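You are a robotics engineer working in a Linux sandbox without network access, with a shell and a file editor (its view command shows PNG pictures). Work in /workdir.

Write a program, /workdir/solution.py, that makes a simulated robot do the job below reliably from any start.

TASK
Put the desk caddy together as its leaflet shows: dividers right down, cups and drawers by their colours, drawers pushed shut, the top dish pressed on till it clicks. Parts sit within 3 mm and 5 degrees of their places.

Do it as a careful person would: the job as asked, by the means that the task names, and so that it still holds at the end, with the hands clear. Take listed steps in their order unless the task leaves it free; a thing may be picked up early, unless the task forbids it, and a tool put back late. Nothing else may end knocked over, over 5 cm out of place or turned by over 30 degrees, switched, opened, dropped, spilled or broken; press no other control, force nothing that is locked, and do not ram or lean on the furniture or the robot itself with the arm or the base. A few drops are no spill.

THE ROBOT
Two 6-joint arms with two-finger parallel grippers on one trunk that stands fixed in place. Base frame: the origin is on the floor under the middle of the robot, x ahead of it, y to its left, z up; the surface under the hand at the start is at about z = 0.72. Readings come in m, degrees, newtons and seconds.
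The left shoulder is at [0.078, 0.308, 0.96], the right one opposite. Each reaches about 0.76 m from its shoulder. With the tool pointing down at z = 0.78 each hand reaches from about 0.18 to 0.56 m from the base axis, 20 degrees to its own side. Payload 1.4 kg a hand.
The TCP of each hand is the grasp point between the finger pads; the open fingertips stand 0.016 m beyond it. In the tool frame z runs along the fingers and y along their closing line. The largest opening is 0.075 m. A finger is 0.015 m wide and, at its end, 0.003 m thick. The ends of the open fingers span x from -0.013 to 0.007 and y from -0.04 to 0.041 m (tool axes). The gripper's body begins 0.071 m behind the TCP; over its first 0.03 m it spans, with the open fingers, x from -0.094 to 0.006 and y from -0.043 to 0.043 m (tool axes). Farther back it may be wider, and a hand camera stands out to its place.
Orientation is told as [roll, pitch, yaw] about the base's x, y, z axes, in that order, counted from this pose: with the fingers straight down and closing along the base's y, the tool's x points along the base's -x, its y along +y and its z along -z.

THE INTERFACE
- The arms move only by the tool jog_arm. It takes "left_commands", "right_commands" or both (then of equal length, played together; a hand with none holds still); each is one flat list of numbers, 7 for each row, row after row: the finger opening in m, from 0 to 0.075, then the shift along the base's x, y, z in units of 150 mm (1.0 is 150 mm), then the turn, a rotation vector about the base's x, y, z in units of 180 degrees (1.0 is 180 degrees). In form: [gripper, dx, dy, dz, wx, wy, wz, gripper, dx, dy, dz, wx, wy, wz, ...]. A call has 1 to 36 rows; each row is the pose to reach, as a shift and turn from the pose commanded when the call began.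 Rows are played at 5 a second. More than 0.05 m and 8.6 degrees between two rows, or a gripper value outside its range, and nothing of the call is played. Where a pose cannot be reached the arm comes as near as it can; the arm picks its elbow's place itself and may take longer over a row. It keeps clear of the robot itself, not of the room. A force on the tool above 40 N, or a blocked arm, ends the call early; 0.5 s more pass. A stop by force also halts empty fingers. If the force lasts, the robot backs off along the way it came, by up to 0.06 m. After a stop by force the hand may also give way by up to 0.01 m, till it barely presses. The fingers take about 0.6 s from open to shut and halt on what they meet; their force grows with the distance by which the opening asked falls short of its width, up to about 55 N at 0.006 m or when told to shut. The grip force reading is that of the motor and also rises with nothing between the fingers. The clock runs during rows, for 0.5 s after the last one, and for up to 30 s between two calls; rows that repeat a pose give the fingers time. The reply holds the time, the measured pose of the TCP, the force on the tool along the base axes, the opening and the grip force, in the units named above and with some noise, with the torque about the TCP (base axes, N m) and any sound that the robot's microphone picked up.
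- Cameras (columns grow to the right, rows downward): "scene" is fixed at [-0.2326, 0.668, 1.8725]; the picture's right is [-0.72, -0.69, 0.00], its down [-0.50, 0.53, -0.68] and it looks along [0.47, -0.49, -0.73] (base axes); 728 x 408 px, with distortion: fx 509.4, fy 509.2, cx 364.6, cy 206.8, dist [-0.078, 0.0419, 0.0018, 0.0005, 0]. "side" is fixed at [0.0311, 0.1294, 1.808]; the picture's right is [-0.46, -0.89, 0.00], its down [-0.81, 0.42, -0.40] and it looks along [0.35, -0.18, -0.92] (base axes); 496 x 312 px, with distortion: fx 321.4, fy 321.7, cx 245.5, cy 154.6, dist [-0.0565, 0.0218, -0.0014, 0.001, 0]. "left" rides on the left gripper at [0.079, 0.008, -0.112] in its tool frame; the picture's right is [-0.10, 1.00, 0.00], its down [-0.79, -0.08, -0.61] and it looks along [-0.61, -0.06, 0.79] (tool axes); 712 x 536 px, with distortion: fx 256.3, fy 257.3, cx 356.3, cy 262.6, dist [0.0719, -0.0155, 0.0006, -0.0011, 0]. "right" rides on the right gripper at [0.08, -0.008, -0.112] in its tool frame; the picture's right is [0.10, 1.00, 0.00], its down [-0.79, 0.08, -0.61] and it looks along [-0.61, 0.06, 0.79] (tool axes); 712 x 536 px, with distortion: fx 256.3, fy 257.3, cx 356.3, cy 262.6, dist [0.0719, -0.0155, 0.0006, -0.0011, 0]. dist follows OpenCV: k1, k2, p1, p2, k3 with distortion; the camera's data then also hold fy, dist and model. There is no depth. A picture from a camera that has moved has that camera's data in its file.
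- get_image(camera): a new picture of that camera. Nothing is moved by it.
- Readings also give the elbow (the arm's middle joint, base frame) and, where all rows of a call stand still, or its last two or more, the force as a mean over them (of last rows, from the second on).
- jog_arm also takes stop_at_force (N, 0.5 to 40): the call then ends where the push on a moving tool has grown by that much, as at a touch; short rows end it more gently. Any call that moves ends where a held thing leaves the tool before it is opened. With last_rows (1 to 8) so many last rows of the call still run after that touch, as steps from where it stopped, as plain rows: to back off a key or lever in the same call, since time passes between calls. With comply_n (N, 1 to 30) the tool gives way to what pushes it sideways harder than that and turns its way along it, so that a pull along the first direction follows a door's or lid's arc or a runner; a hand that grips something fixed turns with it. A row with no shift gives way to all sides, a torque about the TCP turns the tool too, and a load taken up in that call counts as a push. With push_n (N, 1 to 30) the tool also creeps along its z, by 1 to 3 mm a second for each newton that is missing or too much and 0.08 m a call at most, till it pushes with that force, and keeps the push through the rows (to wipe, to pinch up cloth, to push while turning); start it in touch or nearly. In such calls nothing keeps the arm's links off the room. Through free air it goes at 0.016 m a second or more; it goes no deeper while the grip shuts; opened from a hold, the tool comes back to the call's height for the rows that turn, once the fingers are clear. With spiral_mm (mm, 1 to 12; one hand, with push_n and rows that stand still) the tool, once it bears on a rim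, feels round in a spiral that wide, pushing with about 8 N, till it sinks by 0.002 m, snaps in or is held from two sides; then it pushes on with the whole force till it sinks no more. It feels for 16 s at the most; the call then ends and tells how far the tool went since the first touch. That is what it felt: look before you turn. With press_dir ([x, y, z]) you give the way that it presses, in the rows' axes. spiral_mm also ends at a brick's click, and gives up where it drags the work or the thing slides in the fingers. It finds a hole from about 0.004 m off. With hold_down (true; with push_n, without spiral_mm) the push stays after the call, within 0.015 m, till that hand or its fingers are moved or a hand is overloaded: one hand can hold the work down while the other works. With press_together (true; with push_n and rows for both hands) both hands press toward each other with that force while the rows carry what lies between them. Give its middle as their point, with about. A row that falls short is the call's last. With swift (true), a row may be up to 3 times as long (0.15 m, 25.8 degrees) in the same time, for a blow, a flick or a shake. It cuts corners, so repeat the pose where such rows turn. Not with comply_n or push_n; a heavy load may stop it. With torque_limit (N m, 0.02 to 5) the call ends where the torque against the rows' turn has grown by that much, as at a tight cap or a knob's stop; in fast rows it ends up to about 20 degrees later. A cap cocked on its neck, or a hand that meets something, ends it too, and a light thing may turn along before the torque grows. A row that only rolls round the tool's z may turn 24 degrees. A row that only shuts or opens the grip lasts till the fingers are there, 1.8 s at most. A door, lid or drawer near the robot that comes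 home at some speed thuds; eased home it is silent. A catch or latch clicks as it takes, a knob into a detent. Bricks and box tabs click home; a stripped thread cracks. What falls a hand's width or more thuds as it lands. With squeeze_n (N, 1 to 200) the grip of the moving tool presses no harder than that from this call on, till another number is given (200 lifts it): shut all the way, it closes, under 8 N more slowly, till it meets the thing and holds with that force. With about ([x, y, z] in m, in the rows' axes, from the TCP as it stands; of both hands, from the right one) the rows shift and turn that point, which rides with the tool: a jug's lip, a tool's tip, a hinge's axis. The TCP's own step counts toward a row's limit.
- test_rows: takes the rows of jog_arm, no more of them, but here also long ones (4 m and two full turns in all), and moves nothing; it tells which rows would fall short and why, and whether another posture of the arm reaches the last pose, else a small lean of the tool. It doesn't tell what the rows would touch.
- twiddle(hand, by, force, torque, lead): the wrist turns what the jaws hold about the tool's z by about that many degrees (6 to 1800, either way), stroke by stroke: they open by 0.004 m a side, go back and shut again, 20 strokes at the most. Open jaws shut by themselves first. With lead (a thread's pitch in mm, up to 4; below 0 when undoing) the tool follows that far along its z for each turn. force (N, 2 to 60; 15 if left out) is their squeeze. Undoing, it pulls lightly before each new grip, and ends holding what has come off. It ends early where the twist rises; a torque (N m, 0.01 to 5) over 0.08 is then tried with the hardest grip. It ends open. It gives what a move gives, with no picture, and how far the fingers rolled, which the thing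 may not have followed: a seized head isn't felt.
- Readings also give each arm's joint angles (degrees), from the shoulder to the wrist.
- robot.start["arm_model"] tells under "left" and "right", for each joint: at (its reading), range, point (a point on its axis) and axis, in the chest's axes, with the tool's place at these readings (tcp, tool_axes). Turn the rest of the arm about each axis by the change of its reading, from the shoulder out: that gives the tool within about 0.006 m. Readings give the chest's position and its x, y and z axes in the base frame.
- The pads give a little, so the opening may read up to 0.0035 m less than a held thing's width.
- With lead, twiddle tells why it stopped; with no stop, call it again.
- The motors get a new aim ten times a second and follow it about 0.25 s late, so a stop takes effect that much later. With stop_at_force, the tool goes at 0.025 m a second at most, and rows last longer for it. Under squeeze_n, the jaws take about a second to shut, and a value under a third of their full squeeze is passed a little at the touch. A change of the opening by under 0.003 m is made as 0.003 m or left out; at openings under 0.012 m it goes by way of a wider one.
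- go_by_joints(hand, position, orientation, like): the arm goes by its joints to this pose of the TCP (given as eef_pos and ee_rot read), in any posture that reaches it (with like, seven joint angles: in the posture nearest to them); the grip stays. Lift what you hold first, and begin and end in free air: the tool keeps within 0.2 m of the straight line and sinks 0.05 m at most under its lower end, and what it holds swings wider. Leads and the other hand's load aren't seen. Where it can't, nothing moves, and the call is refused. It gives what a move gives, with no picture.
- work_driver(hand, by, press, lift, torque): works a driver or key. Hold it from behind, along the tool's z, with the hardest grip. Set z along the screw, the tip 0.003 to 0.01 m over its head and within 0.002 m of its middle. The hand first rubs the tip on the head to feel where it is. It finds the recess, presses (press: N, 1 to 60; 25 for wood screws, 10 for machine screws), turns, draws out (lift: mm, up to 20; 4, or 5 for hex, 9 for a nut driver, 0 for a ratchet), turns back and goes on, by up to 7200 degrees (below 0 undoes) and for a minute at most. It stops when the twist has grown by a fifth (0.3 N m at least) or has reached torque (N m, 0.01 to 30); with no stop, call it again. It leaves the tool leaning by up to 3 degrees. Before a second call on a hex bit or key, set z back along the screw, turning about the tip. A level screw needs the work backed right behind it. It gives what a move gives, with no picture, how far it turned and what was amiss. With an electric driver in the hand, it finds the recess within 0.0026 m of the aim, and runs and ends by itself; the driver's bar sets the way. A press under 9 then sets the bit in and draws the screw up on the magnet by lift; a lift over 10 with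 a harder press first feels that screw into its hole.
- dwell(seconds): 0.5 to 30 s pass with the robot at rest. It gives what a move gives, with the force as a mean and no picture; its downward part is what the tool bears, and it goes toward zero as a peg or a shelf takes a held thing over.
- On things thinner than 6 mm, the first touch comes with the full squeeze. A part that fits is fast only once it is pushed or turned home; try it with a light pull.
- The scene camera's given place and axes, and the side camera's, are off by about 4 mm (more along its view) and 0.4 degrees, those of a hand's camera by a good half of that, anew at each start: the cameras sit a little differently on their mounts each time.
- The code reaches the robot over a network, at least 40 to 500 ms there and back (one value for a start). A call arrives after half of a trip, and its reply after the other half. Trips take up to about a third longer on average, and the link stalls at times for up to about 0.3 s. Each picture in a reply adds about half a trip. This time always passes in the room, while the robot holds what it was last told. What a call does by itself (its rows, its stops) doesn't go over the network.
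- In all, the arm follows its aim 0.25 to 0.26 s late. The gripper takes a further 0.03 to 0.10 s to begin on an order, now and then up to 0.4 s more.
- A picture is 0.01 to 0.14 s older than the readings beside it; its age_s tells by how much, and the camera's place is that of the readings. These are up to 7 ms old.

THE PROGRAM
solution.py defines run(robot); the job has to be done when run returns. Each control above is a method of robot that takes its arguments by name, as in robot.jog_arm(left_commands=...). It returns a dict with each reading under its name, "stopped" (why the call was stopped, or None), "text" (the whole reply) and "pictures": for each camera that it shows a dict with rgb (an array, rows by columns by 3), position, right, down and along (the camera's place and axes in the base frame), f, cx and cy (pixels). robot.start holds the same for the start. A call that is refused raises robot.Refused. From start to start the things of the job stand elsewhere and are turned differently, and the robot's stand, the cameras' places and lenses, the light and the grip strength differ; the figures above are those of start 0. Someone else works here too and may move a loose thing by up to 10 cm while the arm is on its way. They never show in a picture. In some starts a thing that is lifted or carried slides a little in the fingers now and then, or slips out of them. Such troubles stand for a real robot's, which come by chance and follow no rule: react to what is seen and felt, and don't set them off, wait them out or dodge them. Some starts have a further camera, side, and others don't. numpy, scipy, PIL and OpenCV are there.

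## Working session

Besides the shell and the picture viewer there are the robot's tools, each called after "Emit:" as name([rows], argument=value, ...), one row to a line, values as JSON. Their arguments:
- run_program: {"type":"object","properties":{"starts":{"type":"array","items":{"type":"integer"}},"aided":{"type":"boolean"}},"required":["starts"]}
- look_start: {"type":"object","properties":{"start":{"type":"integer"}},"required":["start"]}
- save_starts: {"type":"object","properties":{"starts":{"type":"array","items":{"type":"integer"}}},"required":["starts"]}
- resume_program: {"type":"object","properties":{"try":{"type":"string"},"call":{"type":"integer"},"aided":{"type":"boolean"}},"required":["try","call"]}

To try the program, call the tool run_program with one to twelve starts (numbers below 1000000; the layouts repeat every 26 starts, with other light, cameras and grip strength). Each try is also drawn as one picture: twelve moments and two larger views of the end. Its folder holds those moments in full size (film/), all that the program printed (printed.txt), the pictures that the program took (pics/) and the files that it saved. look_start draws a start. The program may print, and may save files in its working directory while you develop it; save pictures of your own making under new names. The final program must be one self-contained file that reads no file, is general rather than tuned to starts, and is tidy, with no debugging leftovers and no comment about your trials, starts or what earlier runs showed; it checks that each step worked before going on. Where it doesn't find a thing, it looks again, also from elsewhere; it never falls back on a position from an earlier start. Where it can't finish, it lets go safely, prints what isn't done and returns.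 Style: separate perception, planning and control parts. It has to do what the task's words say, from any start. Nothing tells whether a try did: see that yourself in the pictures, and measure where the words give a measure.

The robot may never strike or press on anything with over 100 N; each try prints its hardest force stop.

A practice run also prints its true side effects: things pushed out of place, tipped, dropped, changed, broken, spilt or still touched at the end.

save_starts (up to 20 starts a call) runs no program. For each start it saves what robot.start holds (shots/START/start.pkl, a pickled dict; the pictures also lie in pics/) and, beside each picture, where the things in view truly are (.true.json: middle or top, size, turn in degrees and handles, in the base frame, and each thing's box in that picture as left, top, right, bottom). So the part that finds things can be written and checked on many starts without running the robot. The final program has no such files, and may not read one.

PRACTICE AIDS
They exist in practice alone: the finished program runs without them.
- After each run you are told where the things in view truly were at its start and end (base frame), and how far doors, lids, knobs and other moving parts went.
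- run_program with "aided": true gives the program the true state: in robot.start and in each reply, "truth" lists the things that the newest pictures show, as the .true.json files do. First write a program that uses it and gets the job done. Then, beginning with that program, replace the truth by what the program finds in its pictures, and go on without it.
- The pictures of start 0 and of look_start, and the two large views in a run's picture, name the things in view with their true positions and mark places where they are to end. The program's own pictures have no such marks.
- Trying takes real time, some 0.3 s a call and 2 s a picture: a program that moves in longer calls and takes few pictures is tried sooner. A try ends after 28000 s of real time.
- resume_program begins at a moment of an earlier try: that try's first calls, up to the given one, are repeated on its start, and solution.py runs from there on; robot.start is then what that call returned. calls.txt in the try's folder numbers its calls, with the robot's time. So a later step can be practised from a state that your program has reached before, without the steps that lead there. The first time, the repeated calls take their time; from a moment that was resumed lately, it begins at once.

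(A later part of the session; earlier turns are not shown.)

```bash
cd /workdir; ls; ls src dev | head -150; wc -l src/*
```

```text
dev
pics
runs
shots
solution.py
src
src_bak027
start0
tools_summary.py
view
dev:
base0.py
base1.py
body005.pkl
build.py
bundle.py
cams005.pkl
drw005.pkl
e3.py
e4.py
e5.py
e_tidy.py
e_tidy2.py
ed.py
edge0.py
ev.py
exp1.py
exp2.py
geo.py
held.pkl
hooks.py
kin.py
lg.sh
logs.py
mkres.py
models0.py
mont.py
off.py
rp.py
sight.pkl
t1.py
t10.py
t11.py
t12.py
t13.py
t14.py
t15.py
t16.py
t2.py
t20.py
t21.py
t22.py
t23.py
t24.py
t25.py
t26.py
t27.py
t28.py
t29.py
t3.py
t30.py
t31.py
t32.py
t33.py
t34.py
t35.py
t36.py
t37.py
t38.py
t39.py
t4.py
t40.py
t41.py
t42.py
t43.py
t44.py
t45.py
t46.py
t47.py
t48.py
t49.py
t5.py
t50.py
t51.py
t52.py
t53.py
t54.py
t55.py
t56.py
t57.py
t58.py
t6.py
t7.py
t8.py
t9.py
tray005.pkl
x_dish.py
x_dish2.py

src:
1_geometry.py
2_product.py
3_perception.py
4_control.py
5_job.py
  167 src/1_geometry.py
  117 src/2_product.py
  418 src/3_perception.py
  214 src/4_control.py
  642 src/5_job.py
 1558 total
```

```bash
cd /workdir; cat src/4_control.py
```

```text
# ======================================================================== arm control

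UPPER_ARM, FOREARM, WRIST_LINK = 264.0, (245.0, 0.0, 60.0), 74.0
FOREARM_LENGTH, FOREARM_BEND = norm(FOREARM), np.arctan2(FOREARM[2], FOREARM[0])
TOOL = np.array([44.0, 0.0, 166.2])
JOINT_LIMITS = np.radians([[-140, -88, -76, -88, -88, -118], [140, 118, 85, 88, 88, 118]])
FRICTION_LAG = np.radians([0.18, 0.62, 0.35, 0.26, 0.30, 0.20])
FRICTION_BUILD = np.radians(0.15)
STIFFNESS = np.array([80.0, 80.0, 80.0, 10.0, 10.0, 10.0]) * 1000
FULLY_OPEN = 75.0


class Setback(Exception):
    """A step went otherwise than planned."""


def spin(axis, angle):
    return Rotation.from_rotvec(np.eye(3)[axis] * angle).as_matrix()


def spare_reach(elbow):
    """How much farther an arm with this elbow angle can stretch."""
    bend = elbow + np.pi / 2 - FOREARM_BEND
    return UPPER_ARM / 2 * (1 - np.cos(bend) if bend > 0 else bend) - 1


class Arm:
    """One arm. Its poses are true ones: the readings, corrected by the calibration and the last picture."""

    def __init__(self, robot, side):
        self.robot, self.side = robot, side
        self.sign = 1 if side == 'left' else -1
        self.shoulder = np.array([60.0, 300.0 * self.sign, 960.0])
        self.offsets, self.local, self._cached = np.zeros(6), np.eye(4), (None, None)
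        self.fingers = [Thing('hand', Shape([finger_corners(s)], False), COLOURS['black'], self) for s in (-1, 1)]
        self.palm = Thing('hand', Shape([box(-97, 12, -66, 66, -170, -58)], False), COLOURS['black'], self)
        self.aim = self._read(robot.start)
        self.mount = self.told_mount = inv(self.aim) @ camera_pose(robot.start['pictures'][side])
        self.asked_opening, self.heard, self.lost = min(self.opening, FULLY_OPEN), '', False

    @property
    def heard_click(self):
        return 'snap' in self.heard or 'click' in self.heard

    # ---- kinematics

    def forward(self, q):
        swing = spin(2, q[0])
        link = swing @ spin(1, q[1] + q[2] + q[3])
        axes = link @ spin(2, q[4]) @ spin(0, q[5]) @ spin(1, np.pi / 2)
        reach = [20, 0, 0] + spin(1, q[1]) @ [0, 0, UPPER_ARM] + spin(1, q[1] + q[2]) @ FOREARM
        return frame(axes, self.shoulder + swing @ reach + link @ [WRIST_LINK, 0, 0] + axes @ TOOL)

    def inverse(self, pose):
        """The joint angles for a pose; for one that is too far away the elbow bends backward, past its limit."""
        wrist = pose[:3, 3] - pose[:3, :3] @ TOOL - self.shoulder
        swing = np.arctan2(wrist[1], wrist[0])
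        axes = spin(2, -swing) @ pose[:3, :3] @ spin(1, -np.pi / 2)
        pitch = np.arctan2(-axes[2, 0], axes[0, 0])
        out, up = norm(wrist[:2]) - 20 - WRIST_LINK * np.cos(pitch), wrist[2] + WRIST_LINK * np.sin(pitch)
        cosine = (out ** 2 + up ** 2 - UPPER_ARM ** 2 - FOREARM_LENGTH ** 2) / (2 * UPPER_ARM * FOREARM_LENGTH)
        bend = np.arccos(max(cosine, -1)) if cosine <= 1 else 1 - cosine
        upper = np.arctan2(out, up) - np.arctan2(FOREARM_LENGTH * np.sin(bend),
                                                 UPPER_ARM + FOREARM_LENGTH * np.cos(bend))
        elbow = bend - np.pi / 2 + FOREARM_BEND
        return np.array([swing, upper, elbow, pitch - upper - elbow, np.arcsin(np.clip(axes[1, 0], -1, 1)),
                         np.arctan2(-axes[1, 2], axes[1, 1])])

    @property
    def pose(self):
        key = (self.joints + self.offsets).tobytes()
        if key != self._cached[0]:
            self._cached = key, self.forward(self.joints + self.offsets)
        return self._cached[1] @ self.local

    @property
    def camera(self):
        return self.pose @ self.mount

    def joints_for(self, pose):
        return self.inverse(pose @ inv(self.local)) - self.offsets

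    def room_from_trunk(self, pose):
        """How far the hand's camera stays from the trunk, both truly and by the readings."""
        cameras = [(tool @ self.mount)[:3, 3] for tool in (pose, self.forward(self.joints_for(pose)))]
        return min(max(x - 194, z - 950) for x, _, z in cameras)

    def ease(self, pose):
        """How much a pose leaves to the nearest limit: degrees of a joint, or mm of reach or from the trunk."""
        q = self.joints_for(pose)
        spare = np.degrees(np.minimum(q - JOINT_LIMITS[0], JOINT_LIMITS[1] - q))
        if q[2] < 0:
            spare[2] = spare_reach(q[2] + min(0, self.offsets[2]))
        return min(*spare, self.room_from_trunk(pose))

    def ease_for_fine_work(self, pose):
        """Like ease, allowing for a wrist that is farther out than read: the readings err by a turn about the TCP."""
        told = self.forward(self.joints_for(pose))
        return min(self.ease(pose), spare_reach(self.inverse(frame(pose[:3, :3], told[:3, 3]))[2]))

    def yielding(self, pose, force):
        """The joint shifts that make the soft arm exert a force (N) at the TCP."""
        q = self.joints_for(pose)
        levers = np.array([self.forward(q + 1e-4 * e)[:3, 3] - self.forward(q)[:3, 3] for e in np.eye(6)]) / 1e-4
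        return levers @ force / STIFFNESS

    # ---- calls to the robot

    def _read(self, reply):
        told = at(*np.array(reply[self.side + '_eef_pos']) * 1000, *reply[self.side + '_ee_rot']) @ FINGERS_DOWN
        self.joints, self.opening = self.inverse(told), reply[self.side + '_opening'] * 1000
        for finger, side in zip(self.fingers, (-1, 1)):
            finger.local = at(y=side * self.opening / 2)
        return told

    def _call(self, control, **arguments):
        try:
            return getattr(self.robot, control)(**arguments)
        except self.robot.Refused as refusal:
            raise Setback(f'the {self.side} arm refused: {refusal}') from refusal

    def picture(self):
        picture = self._call('get_image', camera=self.side)['pictures'][self.side]
        self.joints = self.inverse(camera_pose(picture) @ inv(self.told_mount))
        return picture

    def _play(self, joint_rows, **options):
        """Sends rows of joint aims, cut so that none is too long."""
        poses, last = [], self.aim
        for q in joint_rows:
            poses += line(last, self.forward(q), 48, 8.3)
            last = poses[-1]
        for first in range(0, len(poses), 36):
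            rows = []
            for pose in poses[first:first + 36]:
                turn = Rotation.from_matrix(pose[:3, :3] @ self.aim[:3, :3].T).as_rotvec()
                rows += [self.asked_opening / 1000, *(pose - self.aim)[:3, 3] / 150, *turn / np.pi]
            reply = self._call('jog_arm', **{self.side + '_commands': [float(v) for v in rows]}, **options)
            self.aim, told = pose, self._read(reply)
            self.heard += ' '.join(row for row in reply['text'].splitlines() if row.startswith('heard'))
            dev_reply(self, reply, joint_rows)  #dev
            if reply['stopped'] or 'as far as the arm can' in reply['text']:
                self.aim = told
                self.lost |= 'left the' in str(reply['stopped'])
                raise Setback(f"the {self.side} arm stopped: {reply['stopped'] or 'out of reach'}")

    def jump(self, pose):
        """Goes to a pose high over the desk by the robot's own joint move, which also sets the aim anew."""
        self.local = np.eye(4)
        aim = self.forward(self.joints_for(pose))
        angles = Rotation.from_matrix((aim @ FINGERS_DOWN)[:3, :3]).as_euler('xyz', degrees=True)
        self._read(self._call('go_by_joints', hand=self.side, position=(aim[:3, 3] / 1000).tolist(),
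                              orientation=angles.tolist()))
        self.aim = aim

    # ---- motions

    def _check_reach(self, pose):
        if self.ease(pose) < -5:
            raise Setback(f'the {self.side} arm cannot reach a pose')

    def _follow(self, joint_rows):
        """Follows a path with the aims ahead of it by as much as each joint's friction holds it back."""
        lead, rows = self.inverse(self.aim) - self.joints, []
        for last, q in zip([self.joints, *joint_rows], joint_rows):
            lead = np.clip(lead + FRICTION_LAG * (q - last) / FRICTION_BUILD, -FRICTION_LAG, FRICTION_LAG)
            rows.append(q + lead)
        self._play(rows)

    def go(self, *poses, pace=25.0):
        """Moves through free air by way of some poses; the pace is in mm a row."""
        rows, last = [], self.joints
        for pose in poses:
            self._check_reach(pose)
            q = self.joints_for(pose)
            distance, angle = apart(self.forward(last), self.forward(q))
            count = int(max(distance / pace, angle / pace * 4, 1)) + 1
            rows += list(np.linspace(last, q, count + 1)[1:])
            last = q
        self._follow(rows + rows[-1:])
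        if apart(self.forward(self.joints), self.aim)[0] > 18:
            raise Setback(f'the {self.side} hand met something on its way')

    def glide(self, *poses, pace=3.0):
        """Moves along straight lines, slowing down at the end."""
        path = [self.pose]
        for pose in poses:
            self._check_reach(pose)
            path += line(path[-1], pose, pace, pace / 2)
        rows = [self.joints_for(p) for p in path]
        self._follow(rows[1:-1] + [rows[-1] + (rows[-2] - rows[-1]) * rest for rest in (0.5, 0.2, 0)])

    def settle(self, pose, close_enough):
        """Corrects the tool toward a pose till a test of the tool's pose is passed. Tells whether it was."""
        for _ in range(5):
            if close_enough(self.pose):
                return True
            self.glide(pose, pace=2)
        return close_enough(self.pose)

    def press(self, pose, force):
        """Builds up a force against something that the tool touches at a pose, and keeps it."""
        push, q = self.yielding(pose, force), self.joints_for(pose)
        self._follow(np.linspace(q, q + push, 4 + int(norm(force) / 3))[1:])

    def relax(self):
        """Brings the aim back to where the tool is."""
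        self._play(np.linspace(self.inverse(self.aim), self.joints, 4)[1:])

    def grip(self, opening, squeeze=None):
        self.asked_opening, self.lost = float(np.clip(opening, 0, FULLY_OPEN)), False
        self._play([self.inverse(self.aim)] * 4, **({'squeeze_n': squeeze} if squeeze else {}))
```

```bash
cd /workdir; sed -n 1,330p src/5_job.py
```

```text
# ======================================================================== planning

ATTEMPTS = 6
CARRY_HEIGHT = 118.0
DRAWER_CARRY_HEIGHT = 86.0
SQUARE_ON = -90.0
LEFT_POST = tool_pose(-125, -125, 195, heading=42, tilt=35)
RIGHT_POST = tool_pose(95, -160, 160, heading=163, tilt=40)
FINGERTIP = np.array([-2.0, 0.0, 16.0])
HANDLE = np.array([0.0, -71.0, 13.0])
BODY_VIEWS = ((-20, -15, 180, 0, 22), (-40, -50, 180, 70, 20), (-110, -70, 180, 35, 40), (-10, 10, 200, -30, 25))
TRAY_VIEWS = ((40, 20, 165, 0, 22), (-10, 20, 175, 60, 20), (-10, -20, 175, -45, 20))


@dataclass
class Handling:
    """How a kind of part is held and put in.

    grasps: tool poses in the part's axes, the best first.
    post: where the other hand watches from, in the body's axes.
    way: the part's poses in the axes of its seat, from just outside to where it is let go.
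    guided: how far from the way's end it can be let go, if the fingers get no farther.
    slack: how far its leading corners may be off that way, along each axis.
    play: how far (mm along each axis, degrees about each) it can be from its seat once it is in.
    leans: how far (degrees) it can be tipped in its holder by the closing fingers.
    stride: how far it is fed in before its place is checked again.
    watched: whether that check needs the cameras."""
    kind: str
    side: str
    width: float
    squeeze: float
    grasps: list
    post: np.ndarray
    way: list
    guided: float
    slack: tuple
    play: tuple
    leans: tuple = (0,)
    stride: float = 12.0
    watched: bool = False

    @property
    def ahead(self):
        return unit((self.way[-1] - self.way[0])[:3, 3] * (np.array(self.slack) > 3.5))

    @property
    def length(self):
        return self.depth(self.way[-1])

    @property
    def porch(self):
        """Where a part is carried to before it is measured."""
        return at(*-15 * self.ahead) @ self.way[0]

    def depth(self, place):
        """How far along the way a place is."""
        return (place - self.way[0])[:3, 3] @ self.ahead

    def place(self, depth):
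        depths, poses = [self.depth(p) for p in self.way], np.array([untwist(p) for p in self.way])
        beyond = depth - np.clip(depth, depths[0], depths[-1])
        return at(*self.ahead * beyond) @ twist([np.interp(depth, depths, column) for column in poses.T])


@cache
def handling_of(part):
    top = part.shape.high[2]
    if 'long' in part.name:
        rim = 50 + (top - 54) * 0.72
        return Handling(
            'long divider', 'right', 3, 50, [tool_pose(0, 0, top - 11, 180, tilt) for tilt in (18, 25, 32)], LEFT_POST,
            way=[at(1, 0, rim + 12), at(-2, 0, rim + 6, pitch=0.5), at(-2, 0, rim - 3, pitch=0.5),
                 at(-0.5, 0, rim - 17), at()],
            guided=25, slack=(2, 0.8, 4), play=((0.5, 0.5, 1.5), (0.5, 0.7, 0.3)), leans=tuple(range(0, 21, 2)))
    if 'cross' in part.name:
        return Handling(
            'cross divider', 'right', 3, 50, [tool_pose(0, -7, 54, 90, tilt) for tilt in (18, 21)], LEFT_POST,
            way=[at(0, -3, 80), at(0, -3, 70), at(0, -1, 62), at(0, 1.5, 48), at(0, 1.5, 36), at(z=28), at()],
            guided=21, slack=(1, 2, 4), play=((0.5, 0.5, 1.5), 0.7))
    if 'cup' in part.name:
        rim = 74 if 'blue' in part.name else 55
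        return Handling(
            'cup', 'right', 54, 25, [tool_pose(0, 0, top - 1, 90, tilt) for tilt in (14, 19, 24, 30)], LEFT_POST,
            way=[at(z=rim + 8), at(z=0.5)], guided=20, slack=(1, 1, 4), play=((2, 2, 1), 0.8))
    if 'drawer' in part.name:
        return Handling(
            'drawer', 'left', 53, 22, [tool_pose(0, -42, 22, 90, tilt) for tilt in (30, 26, 22)], RIGHT_POST,
            way=[at(0, -131, 7), at(0, -116, 7), at(0, -107, 2), at(0, -95, 0.8), at(0, -66, 0.8)],
            guided=12, slack=(1, 4, 2), play=((0.4, 4, 0.25), 0.3), watched=True)
    return Handling(
        'dish', 'left', 53, 18, [tool_pose(0, 0, 26, 90, tilt) for tilt in range(20, 46, 5)], at(z=40) @ RIGHT_POST,
        way=[at(-1.5, -2.5, 15.5, -4, 4), at(-1.5, -2.5, 7.5, -4, 4), at(0.7, 1.5, 5, -3.5, 3.5), at(0.3, 0.5, 2)],
        guided=3.8, slack=(1, 1.2, 4), play=((1, 1, 2), (1.2, 1, 0.6)), stride=2.2, watched=True)


def within(goal, distance):
    """A test for being near a pose."""
    return lambda pose: apart(pose, goal)[0] < distance


def comfortable(arm, pose):
    """The pose, moved off the trunk, or drawn toward the shoulder and tilted outward, as far as the arm needs."""
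    outward = unit(np.r_[pose[:2, 3] - arm.shoulder[:2], 0])
    turn = Rotation.from_rotvec(np.cross(outward, [0, 0, 1]) * np.radians(1.0)).as_matrix()
    for _ in range(40):
        if arm.ease(pose) > 4:
            break
        if arm.room_from_trunk(pose) <= 4:
            pose = at(x=3) @ pose
        else:
            pose = frame(turn @ pose[:3, :3], pose[:3, 3] - 2 * outward)
    return pose


def raised(arm, pose, height):
    """A pose that the arm can take over this one, with the TCP at least so high over the desk."""
    return comfortable(arm, at(z=max(0, DESK + height - pose[2, 3])) @ pose)


def holds(arm, handling):
    return not arm.lost and max(1, handling.width - 4) < arm.opening < handling.width + 6


def ease_of_way(arm, handling, seat, grasp):
    return min(arm.ease_for_fine_work(seat @ place @ grasp) for place in (handling.porch, handling.way[-1]))


def ease_of_pick(arm, part, grasp, lean):
    taken = part.pose @ at(roll=lean) @ grasp
    return min(arm.ease(taken), arm.ease(at(z=15) @ taken) + 4)


def choose_grasp(arm, part, seat, may_lean):
    """The grasp, and the lean given to the part, that the arm can best take at the part and at its seat."""
    handling = handling_of(part)

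    def cost(option):
        (rank, grasp), lean = option
        pick, way = ease_of_pick(arm, part, grasp, lean), ease_of_way(arm, handling, seat, grasp)
        return (rank + 0.5 * lean + 0.4 * max(0, 11 - pick) + 0.25 * max(0, 18 - way)
                + 4 * max(0, 3 - pick, -way))
    (_, grasp), lean = min(itertools.product(enumerate(handling.grasps), handling.leans if may_lean else [0]), key=cost)
    return grasp, lean


def possible_grasps(arm, part):
    """The grasp in which a part is held, or those in which it can be picked up, the best first."""
    if part.parent is arm:
        return [inv(part.local)]
    handling = handling_of(part)
    eases = [max(ease_of_pick(arm, part, grasp, lean) for lean in handling.leans) for grasp in handling.grasps]
    return [grasp for grasp, ease in zip(handling.grasps, eases) if ease >= min(5, max(eases))]


def clearance(points, tray):
    """The least distance on the desk from some points to a tray."""
    beyond = np.abs(apply(inv(tray.pose), points)[:, :2]) - tray.shape.high[:2]
    return beyond.max(1).min()


def awkwardness(kit, pose, arm, grasps):
    """How ill a place of the body suits an arm with some parts' grasps, and how little room it leaves the drawers."""
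    outline = [(x, y, 0) for x in (-120, 120) for y in (-60, 0, 60)] + [(x, -185, 0) for x in (-138, -42)]
    room = min(clearance(apply(pose, outline), tray) for tray in (kit.dividers_tray, kit.drawers_tray))
    ease = min(max(ease_of_way(arm, handling_of(part), pose @ kit.seats[part.name], grasp) - 2 * rank
                   for rank, grasp in enumerate(options)) for part, options in grasps.items())
    return (max(0, 20 - ease) / 7) ** 2 + ((yaw_of(pose) - SQUARE_ON) / 8) ** 2 + (max(0, 22 - room) / 8) ** 2


def better_place(kit, arm, parts):
    """A place near the body's own that suits an arm clearly better for some parts, or None."""
    here, grasps = kit.body.pose, {part: possible_grasps(arm, part) for part in parts}
    bad = awkwardness(kit, here, arm, grasps)
    if bad < 3:
        return None

    def cost(place):
        pose = at(*place[:2], DESK, yaw=place[2])
        distance, angle = apart(here, pose)
        return awkwardness(kit, pose, arm, grasps) + (distance / 70) ** 2 + (angle / 40) ** 2
    simplex = np.array([515, here[1, 3], SQUARE_ON]) + np.vstack([np.zeros(3), np.diag([15, -15, 3])])
    x, y, yaw = minimize(cost, simplex[0], method='Nelder-Mead',
                         options={'initial_simplex': simplex, 'xatol': 1, 'fatol': 0.05}).x
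    goal = at(x, y, DESK, yaw=yaw)
    dev_say('body', dev_pose(here), bad, dev_pose(goal), awkwardness(kit, goal, arm, grasps))  #dev
    return goal if awkwardness(kit, goal, arm, grasps) < bad - 2 else None


# ======================================================================== the job


class Assembler:
    def __init__(self, robot):
        self.kit = Kit()
        self.arms = {side: Arm(robot, side) for side in ('right', 'left')}
        self.scene = Scene(self.kit, list(self.arms.values()))
        self.body = self.kit.body
        self.trays = {'right': self.kit.dividers_tray, 'left': self.kit.drawers_tray}
        self.origin = None

    def other(self, arm):
        return self.arms['left' if arm.side == 'right' else 'right']

    def seat(self, part):
        return self.body.pose @ self.kit.seats[part.name]

    def offset(self, part):
        """The part's pose in the axes of its seat."""
        return inv(self.seat(part)) @ part.pose

    # ---- getting about

    def safe_height(self, arm):
        """How high over the desk the TCP must be for the hand and its load to pass over everything."""
        loads = [apply(p.pose, p.shape.corners)[:, 2].min() for p in self.kit.parts if p.parent is arm]
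        return max([150] + [CARRY_HEIGHT + arm.pose[2, 3] - low for low in loads])

    def travel(self, arm, pose, pace=25.0):
        """Rises, crosses over and comes down to a pose."""
        height = self.safe_height(arm)
        rise = raised(arm, arm.pose, height)
        arm.local = np.eye(4)
        arm.go(rise, raised(arm, pose, height), pose, pace=pace)

    def carry_low(self, arm, pose):
        """Takes a drawer to a pose by way of the desk's front, passing over the other drawers."""
        height = max(DRAWER_CARRY_HEIGHT, pose[2, 3] - DESK)
        first, last = raised(arm, arm.pose, height), raised(arm, pose, height)
        lane = min(first[0, 3], last[0, 3])
        arm.local = np.eye(4)
        corners = [comfortable(arm, at(lane - last[0, 3], end[1, 3] - last[1, 3]) @ last) for end in (first, last)]
        arm.go(first, *corners, last, comfortable(arm, pose), pace=15)

    def park(self, arm):
        pose = tool_pose(340, 310 * arm.sign, 960, tilt=10)
        if apart(arm.pose, pose)[0] > 40:
            self.travel(arm, pose)

    def clear_away(self, arm):
        """Takes a hand out of the other's way; one that holds a drawer stays low."""
        if any(p.parent is arm and handling_of(p).kind == 'drawer' for p in self.kit.parts):
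            self.carry_low(arm, tool_pose(arm.pose[0, 3], 250, DESK + DRAWER_CARRY_HEIGHT, tilt=26))
        else:
            self.park(arm)

    def post(self, arm, handling):
        """Sets a hand where its camera watches the other hand's work."""
        pose = comfortable(arm, self.body.pose @ handling.post)
        if apart(arm.pose, pose)[0] > 20:
            if norm(self.other(arm).pose[:2, 3] - pose[:2, 3]) < 260:
                self.clear_away(self.other(arm))
            self.travel(arm, pose)

    def hover(self, arm, part, handling):
        """Sets a hand where its own camera sees a part in the body from the front."""
        y, tilt = (-138, 30) if handling.kind == 'drawer' else (-20, 22)
        self.travel(arm, raised(arm, self.seat(part) @ tool_pose(0, y, part.shape.high[2] + 45, 90, tilt), 135))

    def lookouts(self, arm, x, y):
        """Takes a hand to one place after another from which it sees the desk round a point."""
        heading = np.clip(np.degrees(np.arctan2(y - arm.shoulder[1], x - arm.shoulder[0])), -25, 25)
        for dx, dy in ((0, 0), (-50, 0), (0, 90), (0, -90), (60, 0)):
            pose = at(x + dx, y + dy, 970, yaw=heading) @ tool_pose(-80, 0, 0, tilt=12)
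            self.travel(arm, comfortable(arm, pose))
            yield x + dx, y + dy

    # ---- finding things

    def find_base(self, arm, base, x, y):
        """Finds the body or a tray round a point."""
        if not any(self.scene.discover(arm, base, *place) for place in self.lookouts(arm, x, y)):
            raise Setback(f'the {base.name} was not found')

    def survey(self):
        """Finds the body and the trays, and calibrates each arm from several views of them."""
        for arm in self.arms.values():
            with suppress(Setback):
                arm.jump(tool_pose(340, 310 * arm.sign, 980, tilt=10))
        for arm in self.arms.values():
            self.survey_base(arm, self.body, -30, BODY_VIEWS)
            self.survey_base(arm, self.trays[arm.side], 280 * arm.sign, TRAY_VIEWS)
            self.park(arm)

    def survey_base(self, arm, base, y, views):
        for _ in range(3):
            with suppress(Setback):
                self.find_base(arm, base, 505, y)
                seen = [self.scene.sight(arm, base)]
                for dx, dy, z, heading, tilt in views:
                    place = at(*base.pose[:3, 3]) @ tool_pose(dx, -dy * arm.sign, z, -heading * arm.sign, tilt)
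                    self.travel(arm, comfortable(arm, place))
                    seen.append(self.scene.sight(arm, base))
                if sum(seen) >= 3 and any(seen[-2:]):
                    return
            self.scene.forget(base)
        raise Setback(f'the {base.name} could not be measured')

    def check_body(self, arm):
        """Makes sure where the body is, looking for it widely if it has moved."""
        fit = self.scene.look([arm], self.body, base_doubt=flat_doubt(6, 3))
        if fit.saw(self.body) and fit.amount[self.body] > 120:
            return
        self.clear_away(self.other(arm))
        self.find_base(arm, self.body, *self.body.pose[:2, 3])

    def find_part(self, arm, part):
        """Finds a part that is not where it was."""
        tray = self.trays[arm.side]
        self.park(self.other(arm))
        for place in self.lookouts(arm, *part.pose[:2, 3]):
            if not self.scene.look([arm], tray, base_doubt=flat_doubt(6, 3)).saw(tray, 0.35):
                self.scene.discover(arm, tray, *tray.pose[:2, 3])
            if part.parent is tray and self.scene.look([arm], tray, part, [flat_doubt(6, 4)]).saw(part, 0.5):
                return
            if self.scene.seek(arm, part, *place):
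                return
        raise Setback(f'the {part.name} was not found')

    # ---- the body

    def shift_body(self, goal):
        """Slides the body over the desk by its tower."""
        arm = self.arms['left']
        self.park(self.other(arm))
        grasps = [tool_pose(TOWER_X, 0, 96, 90, tilt) for tilt in range(24, 61, 6)]
        grasp = max(grasps, key=lambda g: min(16, arm.ease(at(z=30) @ self.body.pose @ g), arm.ease(goal @ g)))
        arm.grip(FULLY_OPEN)
        self.travel(arm, raised(arm, self.body.pose @ grasp, 160))
        self.close_in(arm, self.body, None, grasp, 140)
```

```bash
cd /workdir; sed -n 330,700p src/5_job.py
```

```text
        self.close_in(arm, self.body, None, grasp, 140)
        arm.grip(0, 25)
        held = inv(arm.pose) @ self.body.pose
        arm.glide(goal @ grasp, pace=4)
        arm.relax()
        slid = arm.pose @ held
        self.body.local = at(*slid[:2, 3], DESK, yaw=yaw_of(slid))
        arm.grip(FULLY_OPEN)
        arm.glide(raised(arm, arm.pose, 160), pace=10)
        self.check_body(arm)

    def make_handy(self, arm, part):
        """Slides the body to where an arm works well on it, for this part and the arm's next ones."""
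        parts = [p for p in self.kit.parts
                 if p is part or handling_of(p).side == arm.side and p.parent is not self.body]
        for _ in range(2):
            goal = better_place(self.kit, arm, parts)
            if goal is None:
                return
            if part.parent is self.arms['left']:
                self.set_down(arm, part)
            self.shift_body(goal)

    # ---- picking up

    def close_in(self, arm, base, part, grasp, hover):
        """Brings the open fingers down round a part, or the body, looking again on the way."""
        thing = part or base
        unsure = doubt((3, 3, 1), (0.5, 0.5, 2)) if thing.parent else doubt((3, 3, 2), (1.5, 1.5, 2))
        for height, slack in ((hover, 6), (hover - 30, 4), (0, 4), (0, 2)):
            if not self.scene.look([arm], base, part, [unsure]).saw(thing, 0.33):
                raise Setback(f'the {thing.name} is not where it was')
            goal = raised(arm, thing.pose @ grasp, height)
            if slack > 2:
                arm.glide(goal, pace=6)
            if not arm.settle(goal, within(goal, slack)) and apart(arm.pose, goal)[0] > 5.5:
                raise Setback(f'the fingers met something near the {thing.name}')

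    def pick(self, arm, part, handling):
        base = part.parent or self.trays[arm.side]
        grasp, lean = choose_grasp(arm, part, self.seat(part), base is not self.body)
        dev_say('grasp', part.name, 'lean', lean, 'tilt', np.degrees(np.arccos(-grasp[2, 2])), 'ease', arm.ease(part.pose @ at(roll=lean) @ grasp))  #dev
        top = apply(part.pose, part.shape.corners)[:, 2].max() - DESK
        arm.grip(handling.width + (14 if base is self.body else 17 if part.parent is None else 22 + 1.6 * lean))
        self.travel(arm, raised(arm, part.pose @ at(roll=lean) @ grasp, top + 75))
        self.close_in(arm, base, part, at(roll=lean) @ grasp, top + 55)
        arm.grip(0, handling.squeeze)
        dev_say('gripped', arm.opening, untwist(inv(part.pose @ at(roll=lean) @ grasp) @ arm.pose))  #dev
        if not holds(arm, handling):
            raise Setback(f'the fingers missed the {part.name}')
        taken = part.pose
        part.parent, part.local = arm, inv(grasp)
        if base is self.body:
            self.withdraw(arm, part, handling, handling.depth(self.offset(part)) - 15)
        else:
            self.origin = taken
            arm.glide(taken @ at(roll=lean) @ at(z=25) @ grasp, pace=4)

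    def set_down(self, arm, part):
        """Puts a held part back where it was taken from."""
        handling = handling_of(part)
        pose = self.origin @ inv(part.local)
        (self.carry_low if handling.kind == 'drawer' else self.travel)(arm, comfortable(arm, at(z=25) @ pose))
        arm.glide(comfortable(arm, pose))
        arm.grip(handling.width + 14)
        part.put(self.origin, None)
        arm.glide(raised(arm, arm.pose, self.safe_height(arm)), pace=8)

    # ---- putting in

    def holding_at(self, part, place):
        """The tool pose that holds a part at a place, in the axes of its seat."""
        return self.seat(part) @ place @ inv(part.local)

    def measure_held(self, arm, part, slide=2.0, turn=1.5):
        """Measures the held part against the body with both cameras; it may have slid or turned between the pads."""
        pads = inv(part.local) @ at(z=8)
        doubts = [doubt((k * slide, 1.2, k * slide), (0.7, k * turn, 0.7), pads) for k in (1, 2.5, 5)]
        fit = self.scene.look([arm, self.other(arm)], self.body, part, doubts)
        if not fit.saw(self.body) or not fit.saw(part, 0.33):
            raise Setback(f'the {part.name} or the body was not seen')

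    def line_up(self, arm, part, handling):
        """Carries a held part to just outside its seat."""
        aside = at(x=4 * (handling.kind == 'long divider'))
        if handling.kind == 'drawer':
            self.carry_low(arm, self.holding_at(part, handling.porch))
        else:
            lift = max(7, CARRY_HEIGHT - 5 - (self.kit.seats[part.name] @ handling.porch)[2, 3])
            self.travel(arm, comfortable(arm, self.holding_at(part, at(z=lift) @ aside @ handling.porch)))
        self.measure_held(arm, part, 4, 2)
        arm.glide(self.holding_at(part, aside @ handling.place(-8)), self.holding_at(part, handling.way[0]), pace=4)

    def aim_part(self, arm, part, handling, place):
        """Brings the leading corners of a held part to where they are at a place."""
        corners = box(*np.c_[part.shape.low, part.shape.high].ravel())
        corners = corners[np.argsort(corners @ handling.ahead)[4:]]

        def miss(tool):
            return np.abs(apply(inv(self.seat(part)) @ tool @ part.local, corners) - apply(place, corners)).max(0)
        arm.settle(self.holding_at(part, place), lambda tool: (miss(tool) < handling.slack).all())
        dev_say('  aimed', miss(arm.pose))  #dev
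        if miss(arm.pose).max() > 10:
            raise Setback(f'something is in the way of the {part.name}')

    def advance(self, arm, part, handling, depth, aside):
        """Feeds a held part on from a depth, a little aside of its way at first. Tells whether it got to the end."""
        end = handling.length + 3
        self.aim_part(arm, part, handling, at(*aside) @ handling.place(depth))
        while depth < end:
            depths = np.linspace(depth, min(depth + handling.stride, end), 2 + int(handling.stride / 4))[1:]
            arm.glide(*[self.holding_at(part, at(*aside) @ handling.place(d)) for d in depths], pace=3.2)
            if handling.watched:
                self.measure_held(arm, part)
            dev_say('  way', handling.place(depths[-1])[:3, 3], dev_pose(inv(handling.place(depths[-1])) @ self.offset(part)))  #dev
            reached = handling.depth(self.offset(part))
            if depths[-1] - reached > 6.5:
                break
            depth, aside = max(depths[-1], reached), aside * 0.7
        return apart(self.offset(part), handling.way[-1])[0] < handling.guided

    def withdraw(self, arm, part, handling, depth=0.0):
        """Takes a held part back along its way to a depth."""
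        now = self.offset(part)
        arm.glide(self.holding_at(part, at(*handling.ahead * min(0, depth - handling.depth(now))) @ now), pace=4)

    def is_on_its_way(self, part, handling):
        depth = handling.depth(self.offset(part))
        return depth > -5 and apart(self.offset(part), handling.place(depth))[0] < 15

    def insert(self, arm, part, handling):
        """Feeds a part in. Where it catches, it is drawn back, measured and tried again, more and more aside."""
        depth = max(0.0, handling.depth(self.offset(part)))
        if not self.is_on_its_way(part, handling):
            self.line_up(arm, part, handling)
            depth = 0.0
        for attempt in range(12):
            self.measure_held(arm, part)
            aside = RANDOM.uniform(-1, 1, 3) * (np.array(handling.slack) < 1.5) * min(2.0, 0.5 * max(0, attempt - 1))
            if self.advance(arm, part, handling, depth, aside):
                return
            back = 16 if handling.watched else 7
            depth = 0.0 if attempt % 3 == 2 else max(0.0, handling.depth(self.offset(part)) - back)
            self.withdraw(arm, part, handling, depth)
        raise Setback(f'the {part.name} did not go in')

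    def release(self, arm, part, handling):
        """Lets go of a part that is in: a cup in the middle of its cell, a divider or the dish pressed down."""
        if handling.kind == 'cup':
            self.measure_held(arm, part)
            self.aim_part(arm, part, handling, handling.way[-1])
        elif handling.kind != 'drawer':
            arm.press(arm.pose, np.array([0, 0, -4.0]))
        dev_say('  bottom', dev_pose(self.offset(part)))  #dev
        if handling.kind != 'cup':
            arm.relax()
        place = self.offset(part) if handling.kind == 'drawer' else np.eye(4)
        part.parent, part.local = self.body, self.kit.seats[part.name] @ place
        arm.grip(handling.width + 14)
        arm.glide(raised(arm, at(z=45) @ arm.pose, 0), pace=8)

    # ---- pushing home

    def with_fingertip(self, point, tilt):
        """The tool pose that sets the shut fingertips at a point of the body."""
        return self.body.pose @ tool_pose(*point, 90, tilt) @ at(*-FINGERTIP)

    def shut_drawer(self, arm, part):
        """Pushes a drawer in by its handle. The strokes are short and rise a little, lest it wedge."""
        arm.grip(0, 20)
        for _ in range(6):
            self.measure_placed(arm, part)
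            x, y, z = apply(part.local, HANDLE)
            stroke = 24 if y < HANDLE[1] - 28 else HANDLE[1] + 6 - y
            start = self.with_fingertip((x, y - 12, z - 3), 45)
            if apart(arm.pose, start)[0] > 25:
                arm.go(at(z=max(35, arm.pose[2, 3] - start[2, 3])) @ start, at(z=35) @ start)
            arm.glide(start, pace=6)
            arm.settle(start, within(start, 2))
            arm.glide(self.with_fingertip((x, y + stroke, z + 3), 45), pace=4)
            dev_say('  pushed', stroke, dev_pose(inv(self.with_fingertip((x, y + stroke, z + 4), 45)) @ arm.pose))  #dev
            arm.glide(self.with_fingertip((x, y + stroke - 20, z + 4), 45), pace=8)
            part.local = at(y=min(stroke, HANDLE[1] - y)) @ part.local
            if y + stroke > HANDLE[1]:
                break

    def press_dish(self, arm, part):
        """Presses on the dish's floor, harder and harder, till it clicks."""
        arm.grip(0, 20)
        tilt = max(range(10, 35, 4), key=lambda t: min(14, arm.ease(self.with_fingertip((TOWER_X, 0, 125), t))))
        self.travel(arm, self.with_fingertip((TOWER_X, 0, 130), tilt))
        self.measure_placed(arm, part)
        touch = self.with_fingertip((TOWER_X, 0, 98), tilt)
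        arm.glide(touch)
        for force in (12, 20, 28, 34):
            if not arm.heard_click:
                arm.press(touch, np.array([0, 0, -force]))
                dev_say('  press', force, dev_pose(inv(touch) @ arm.pose))  #dev
        arm.relax()
        arm.glide(self.with_fingertip((TOWER_X, 0, 135), tilt), pace=8)

    def measure_placed(self, arm, part):
        """Measures a part in the body; it may have stopped anywhere along its way."""
        handling = handling_of(part)
        shift, turn = handling.play
        short = min(0, self.offset(part)[:3, 3] @ handling.ahead)
        part.local = self.kit.seats[part.name] @ at(*short * handling.ahead)
        doubts = [doubt(shift + extra * np.abs(handling.ahead), turn) for extra in (0, 10)]
        fit = self.scene.look([arm, self.other(arm)], self.body, part, doubts, flat_doubt(4, 2))
        if not fit.saw(self.body) or not fit.saw(part, 0.25):
            raise Setback(f'the {part.name} was not seen in the body')

    def is_seated(self, arm, part, tolerance):
        distance, angle = apart(part.pose, self.seat(part))
        dev_say('SEATED?', part.name, distance, angle, dev_truth(self, part))  #dev
        if handling_of(part).kind == 'dish':
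            return arm.heard_click
        return distance < tolerance and angle < 4

    # ---- the whole job

    def fit_part(self, part, tolerance):
        """Takes a part from whatever state it is in to its seat."""
        handling = handling_of(part)
        arm = self.arms[handling.side]
        if part.parent is self.body:
            self.post(self.other(arm), handling)
            self.hover(arm, part, handling)
            self.measure_placed(arm, part)
            if self.is_seated(arm, part, tolerance):
                return
        if part.parent is not self.body or handling.kind != 'drawer':
            self.make_handy(arm, part)
            self.post(self.other(arm), handling)
            if part.parent is not arm:
                self.pick(arm, part, handling)
            arm.heard = ''
            self.insert(arm, part, handling)
            self.release(arm, part, handling)
        if handling.kind == 'drawer':
            self.shut_drawer(arm, part)
        if handling.kind == 'dish':
            self.press_dish(arm, part)
        self.hover(arm, part, handling)
        self.measure_placed(arm, part)
        if not self.is_seated(arm, part, tolerance):
            raise Setback(f'the {part.name} is not right home')

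    def free_hands(self, part):
        """Takes both hands out of touch with everything but a part that is held."""
        handling = handling_of(part)
        for arm in self.arms.values():
            arm.relax()
            if part.parent is arm and not holds(arm, handling):
                inside = self.is_on_its_way(part, handling) and handling.depth(self.offset(part)) > handling.length / 2
                part.put(part.pose, self.body if inside else None)
            if part.parent is not arm:
                if arm.asked_opening == 0:
                    arm.grip(arm.opening + 14)
                arm.glide(comfortable(arm, arm.pose @ at(z=-15)), pace=8)
            elif self.is_on_its_way(part, handling):
                self.withdraw(arm, part, handling, -15)
            low = part.parent is arm and handling.kind == 'drawer'
            arm.glide(raised(arm, arm.pose, DRAWER_CARRY_HEIGHT if low else self.safe_height(arm)), pace=8)

    def recover(self, part):
        """After a setback: frees the hands and finds out where things are."""
        arm = self.arms[handling_of(part).side]
        self.free_hands(part)
        self.check_body(self.other(arm) if part.parent is arm else arm)
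        if part.parent not in (arm, self.body):
            self.find_part(arm, part)

    def persist(self, part):
        """Fits a part, trying again after each setback. Tells whether it is in its seat."""
        for attempt in range(ATTEMPTS):
            try:
                if attempt:
                    self.recover(part)
                self.fit_part(part, 2.2 if attempt < 2 else 3.0)
                return True
            except Setback as setback:
                print(f'Setback: {setback}.')
                dev_say('SETBACK', setback)  #dev
        return False

    def stand_back(self):
        """Puts down what is still held and takes the hands away."""
        for part in self.kit.parts:
            if isinstance(part.parent, Arm):
                with suppress(Setback):
                    self.free_hands(part)
                with suppress(Setback):
                    if isinstance(part.parent, Arm):
                        self.set_down(part.parent, part)
        for arm in self.arms.values():
            with suppress(Setback):
                self.park(arm)

    def assemble(self):
        done = []
        try:
            self.survey()
            done = list(itertools.takewhile(self.persist, self.kit.parts))
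            done = [part for part in done if handling_of(part).kind != 'drawer' or self.persist(part)]
        except Setback as setback:
            print(f'Setback: {setback}.')
        self.stand_back()
        print('Not done:', ', '.join(p.name for p in self.kit.parts if p not in done) or 'nothing')


def run(robot):
    Assembler(robot).assemble()
```

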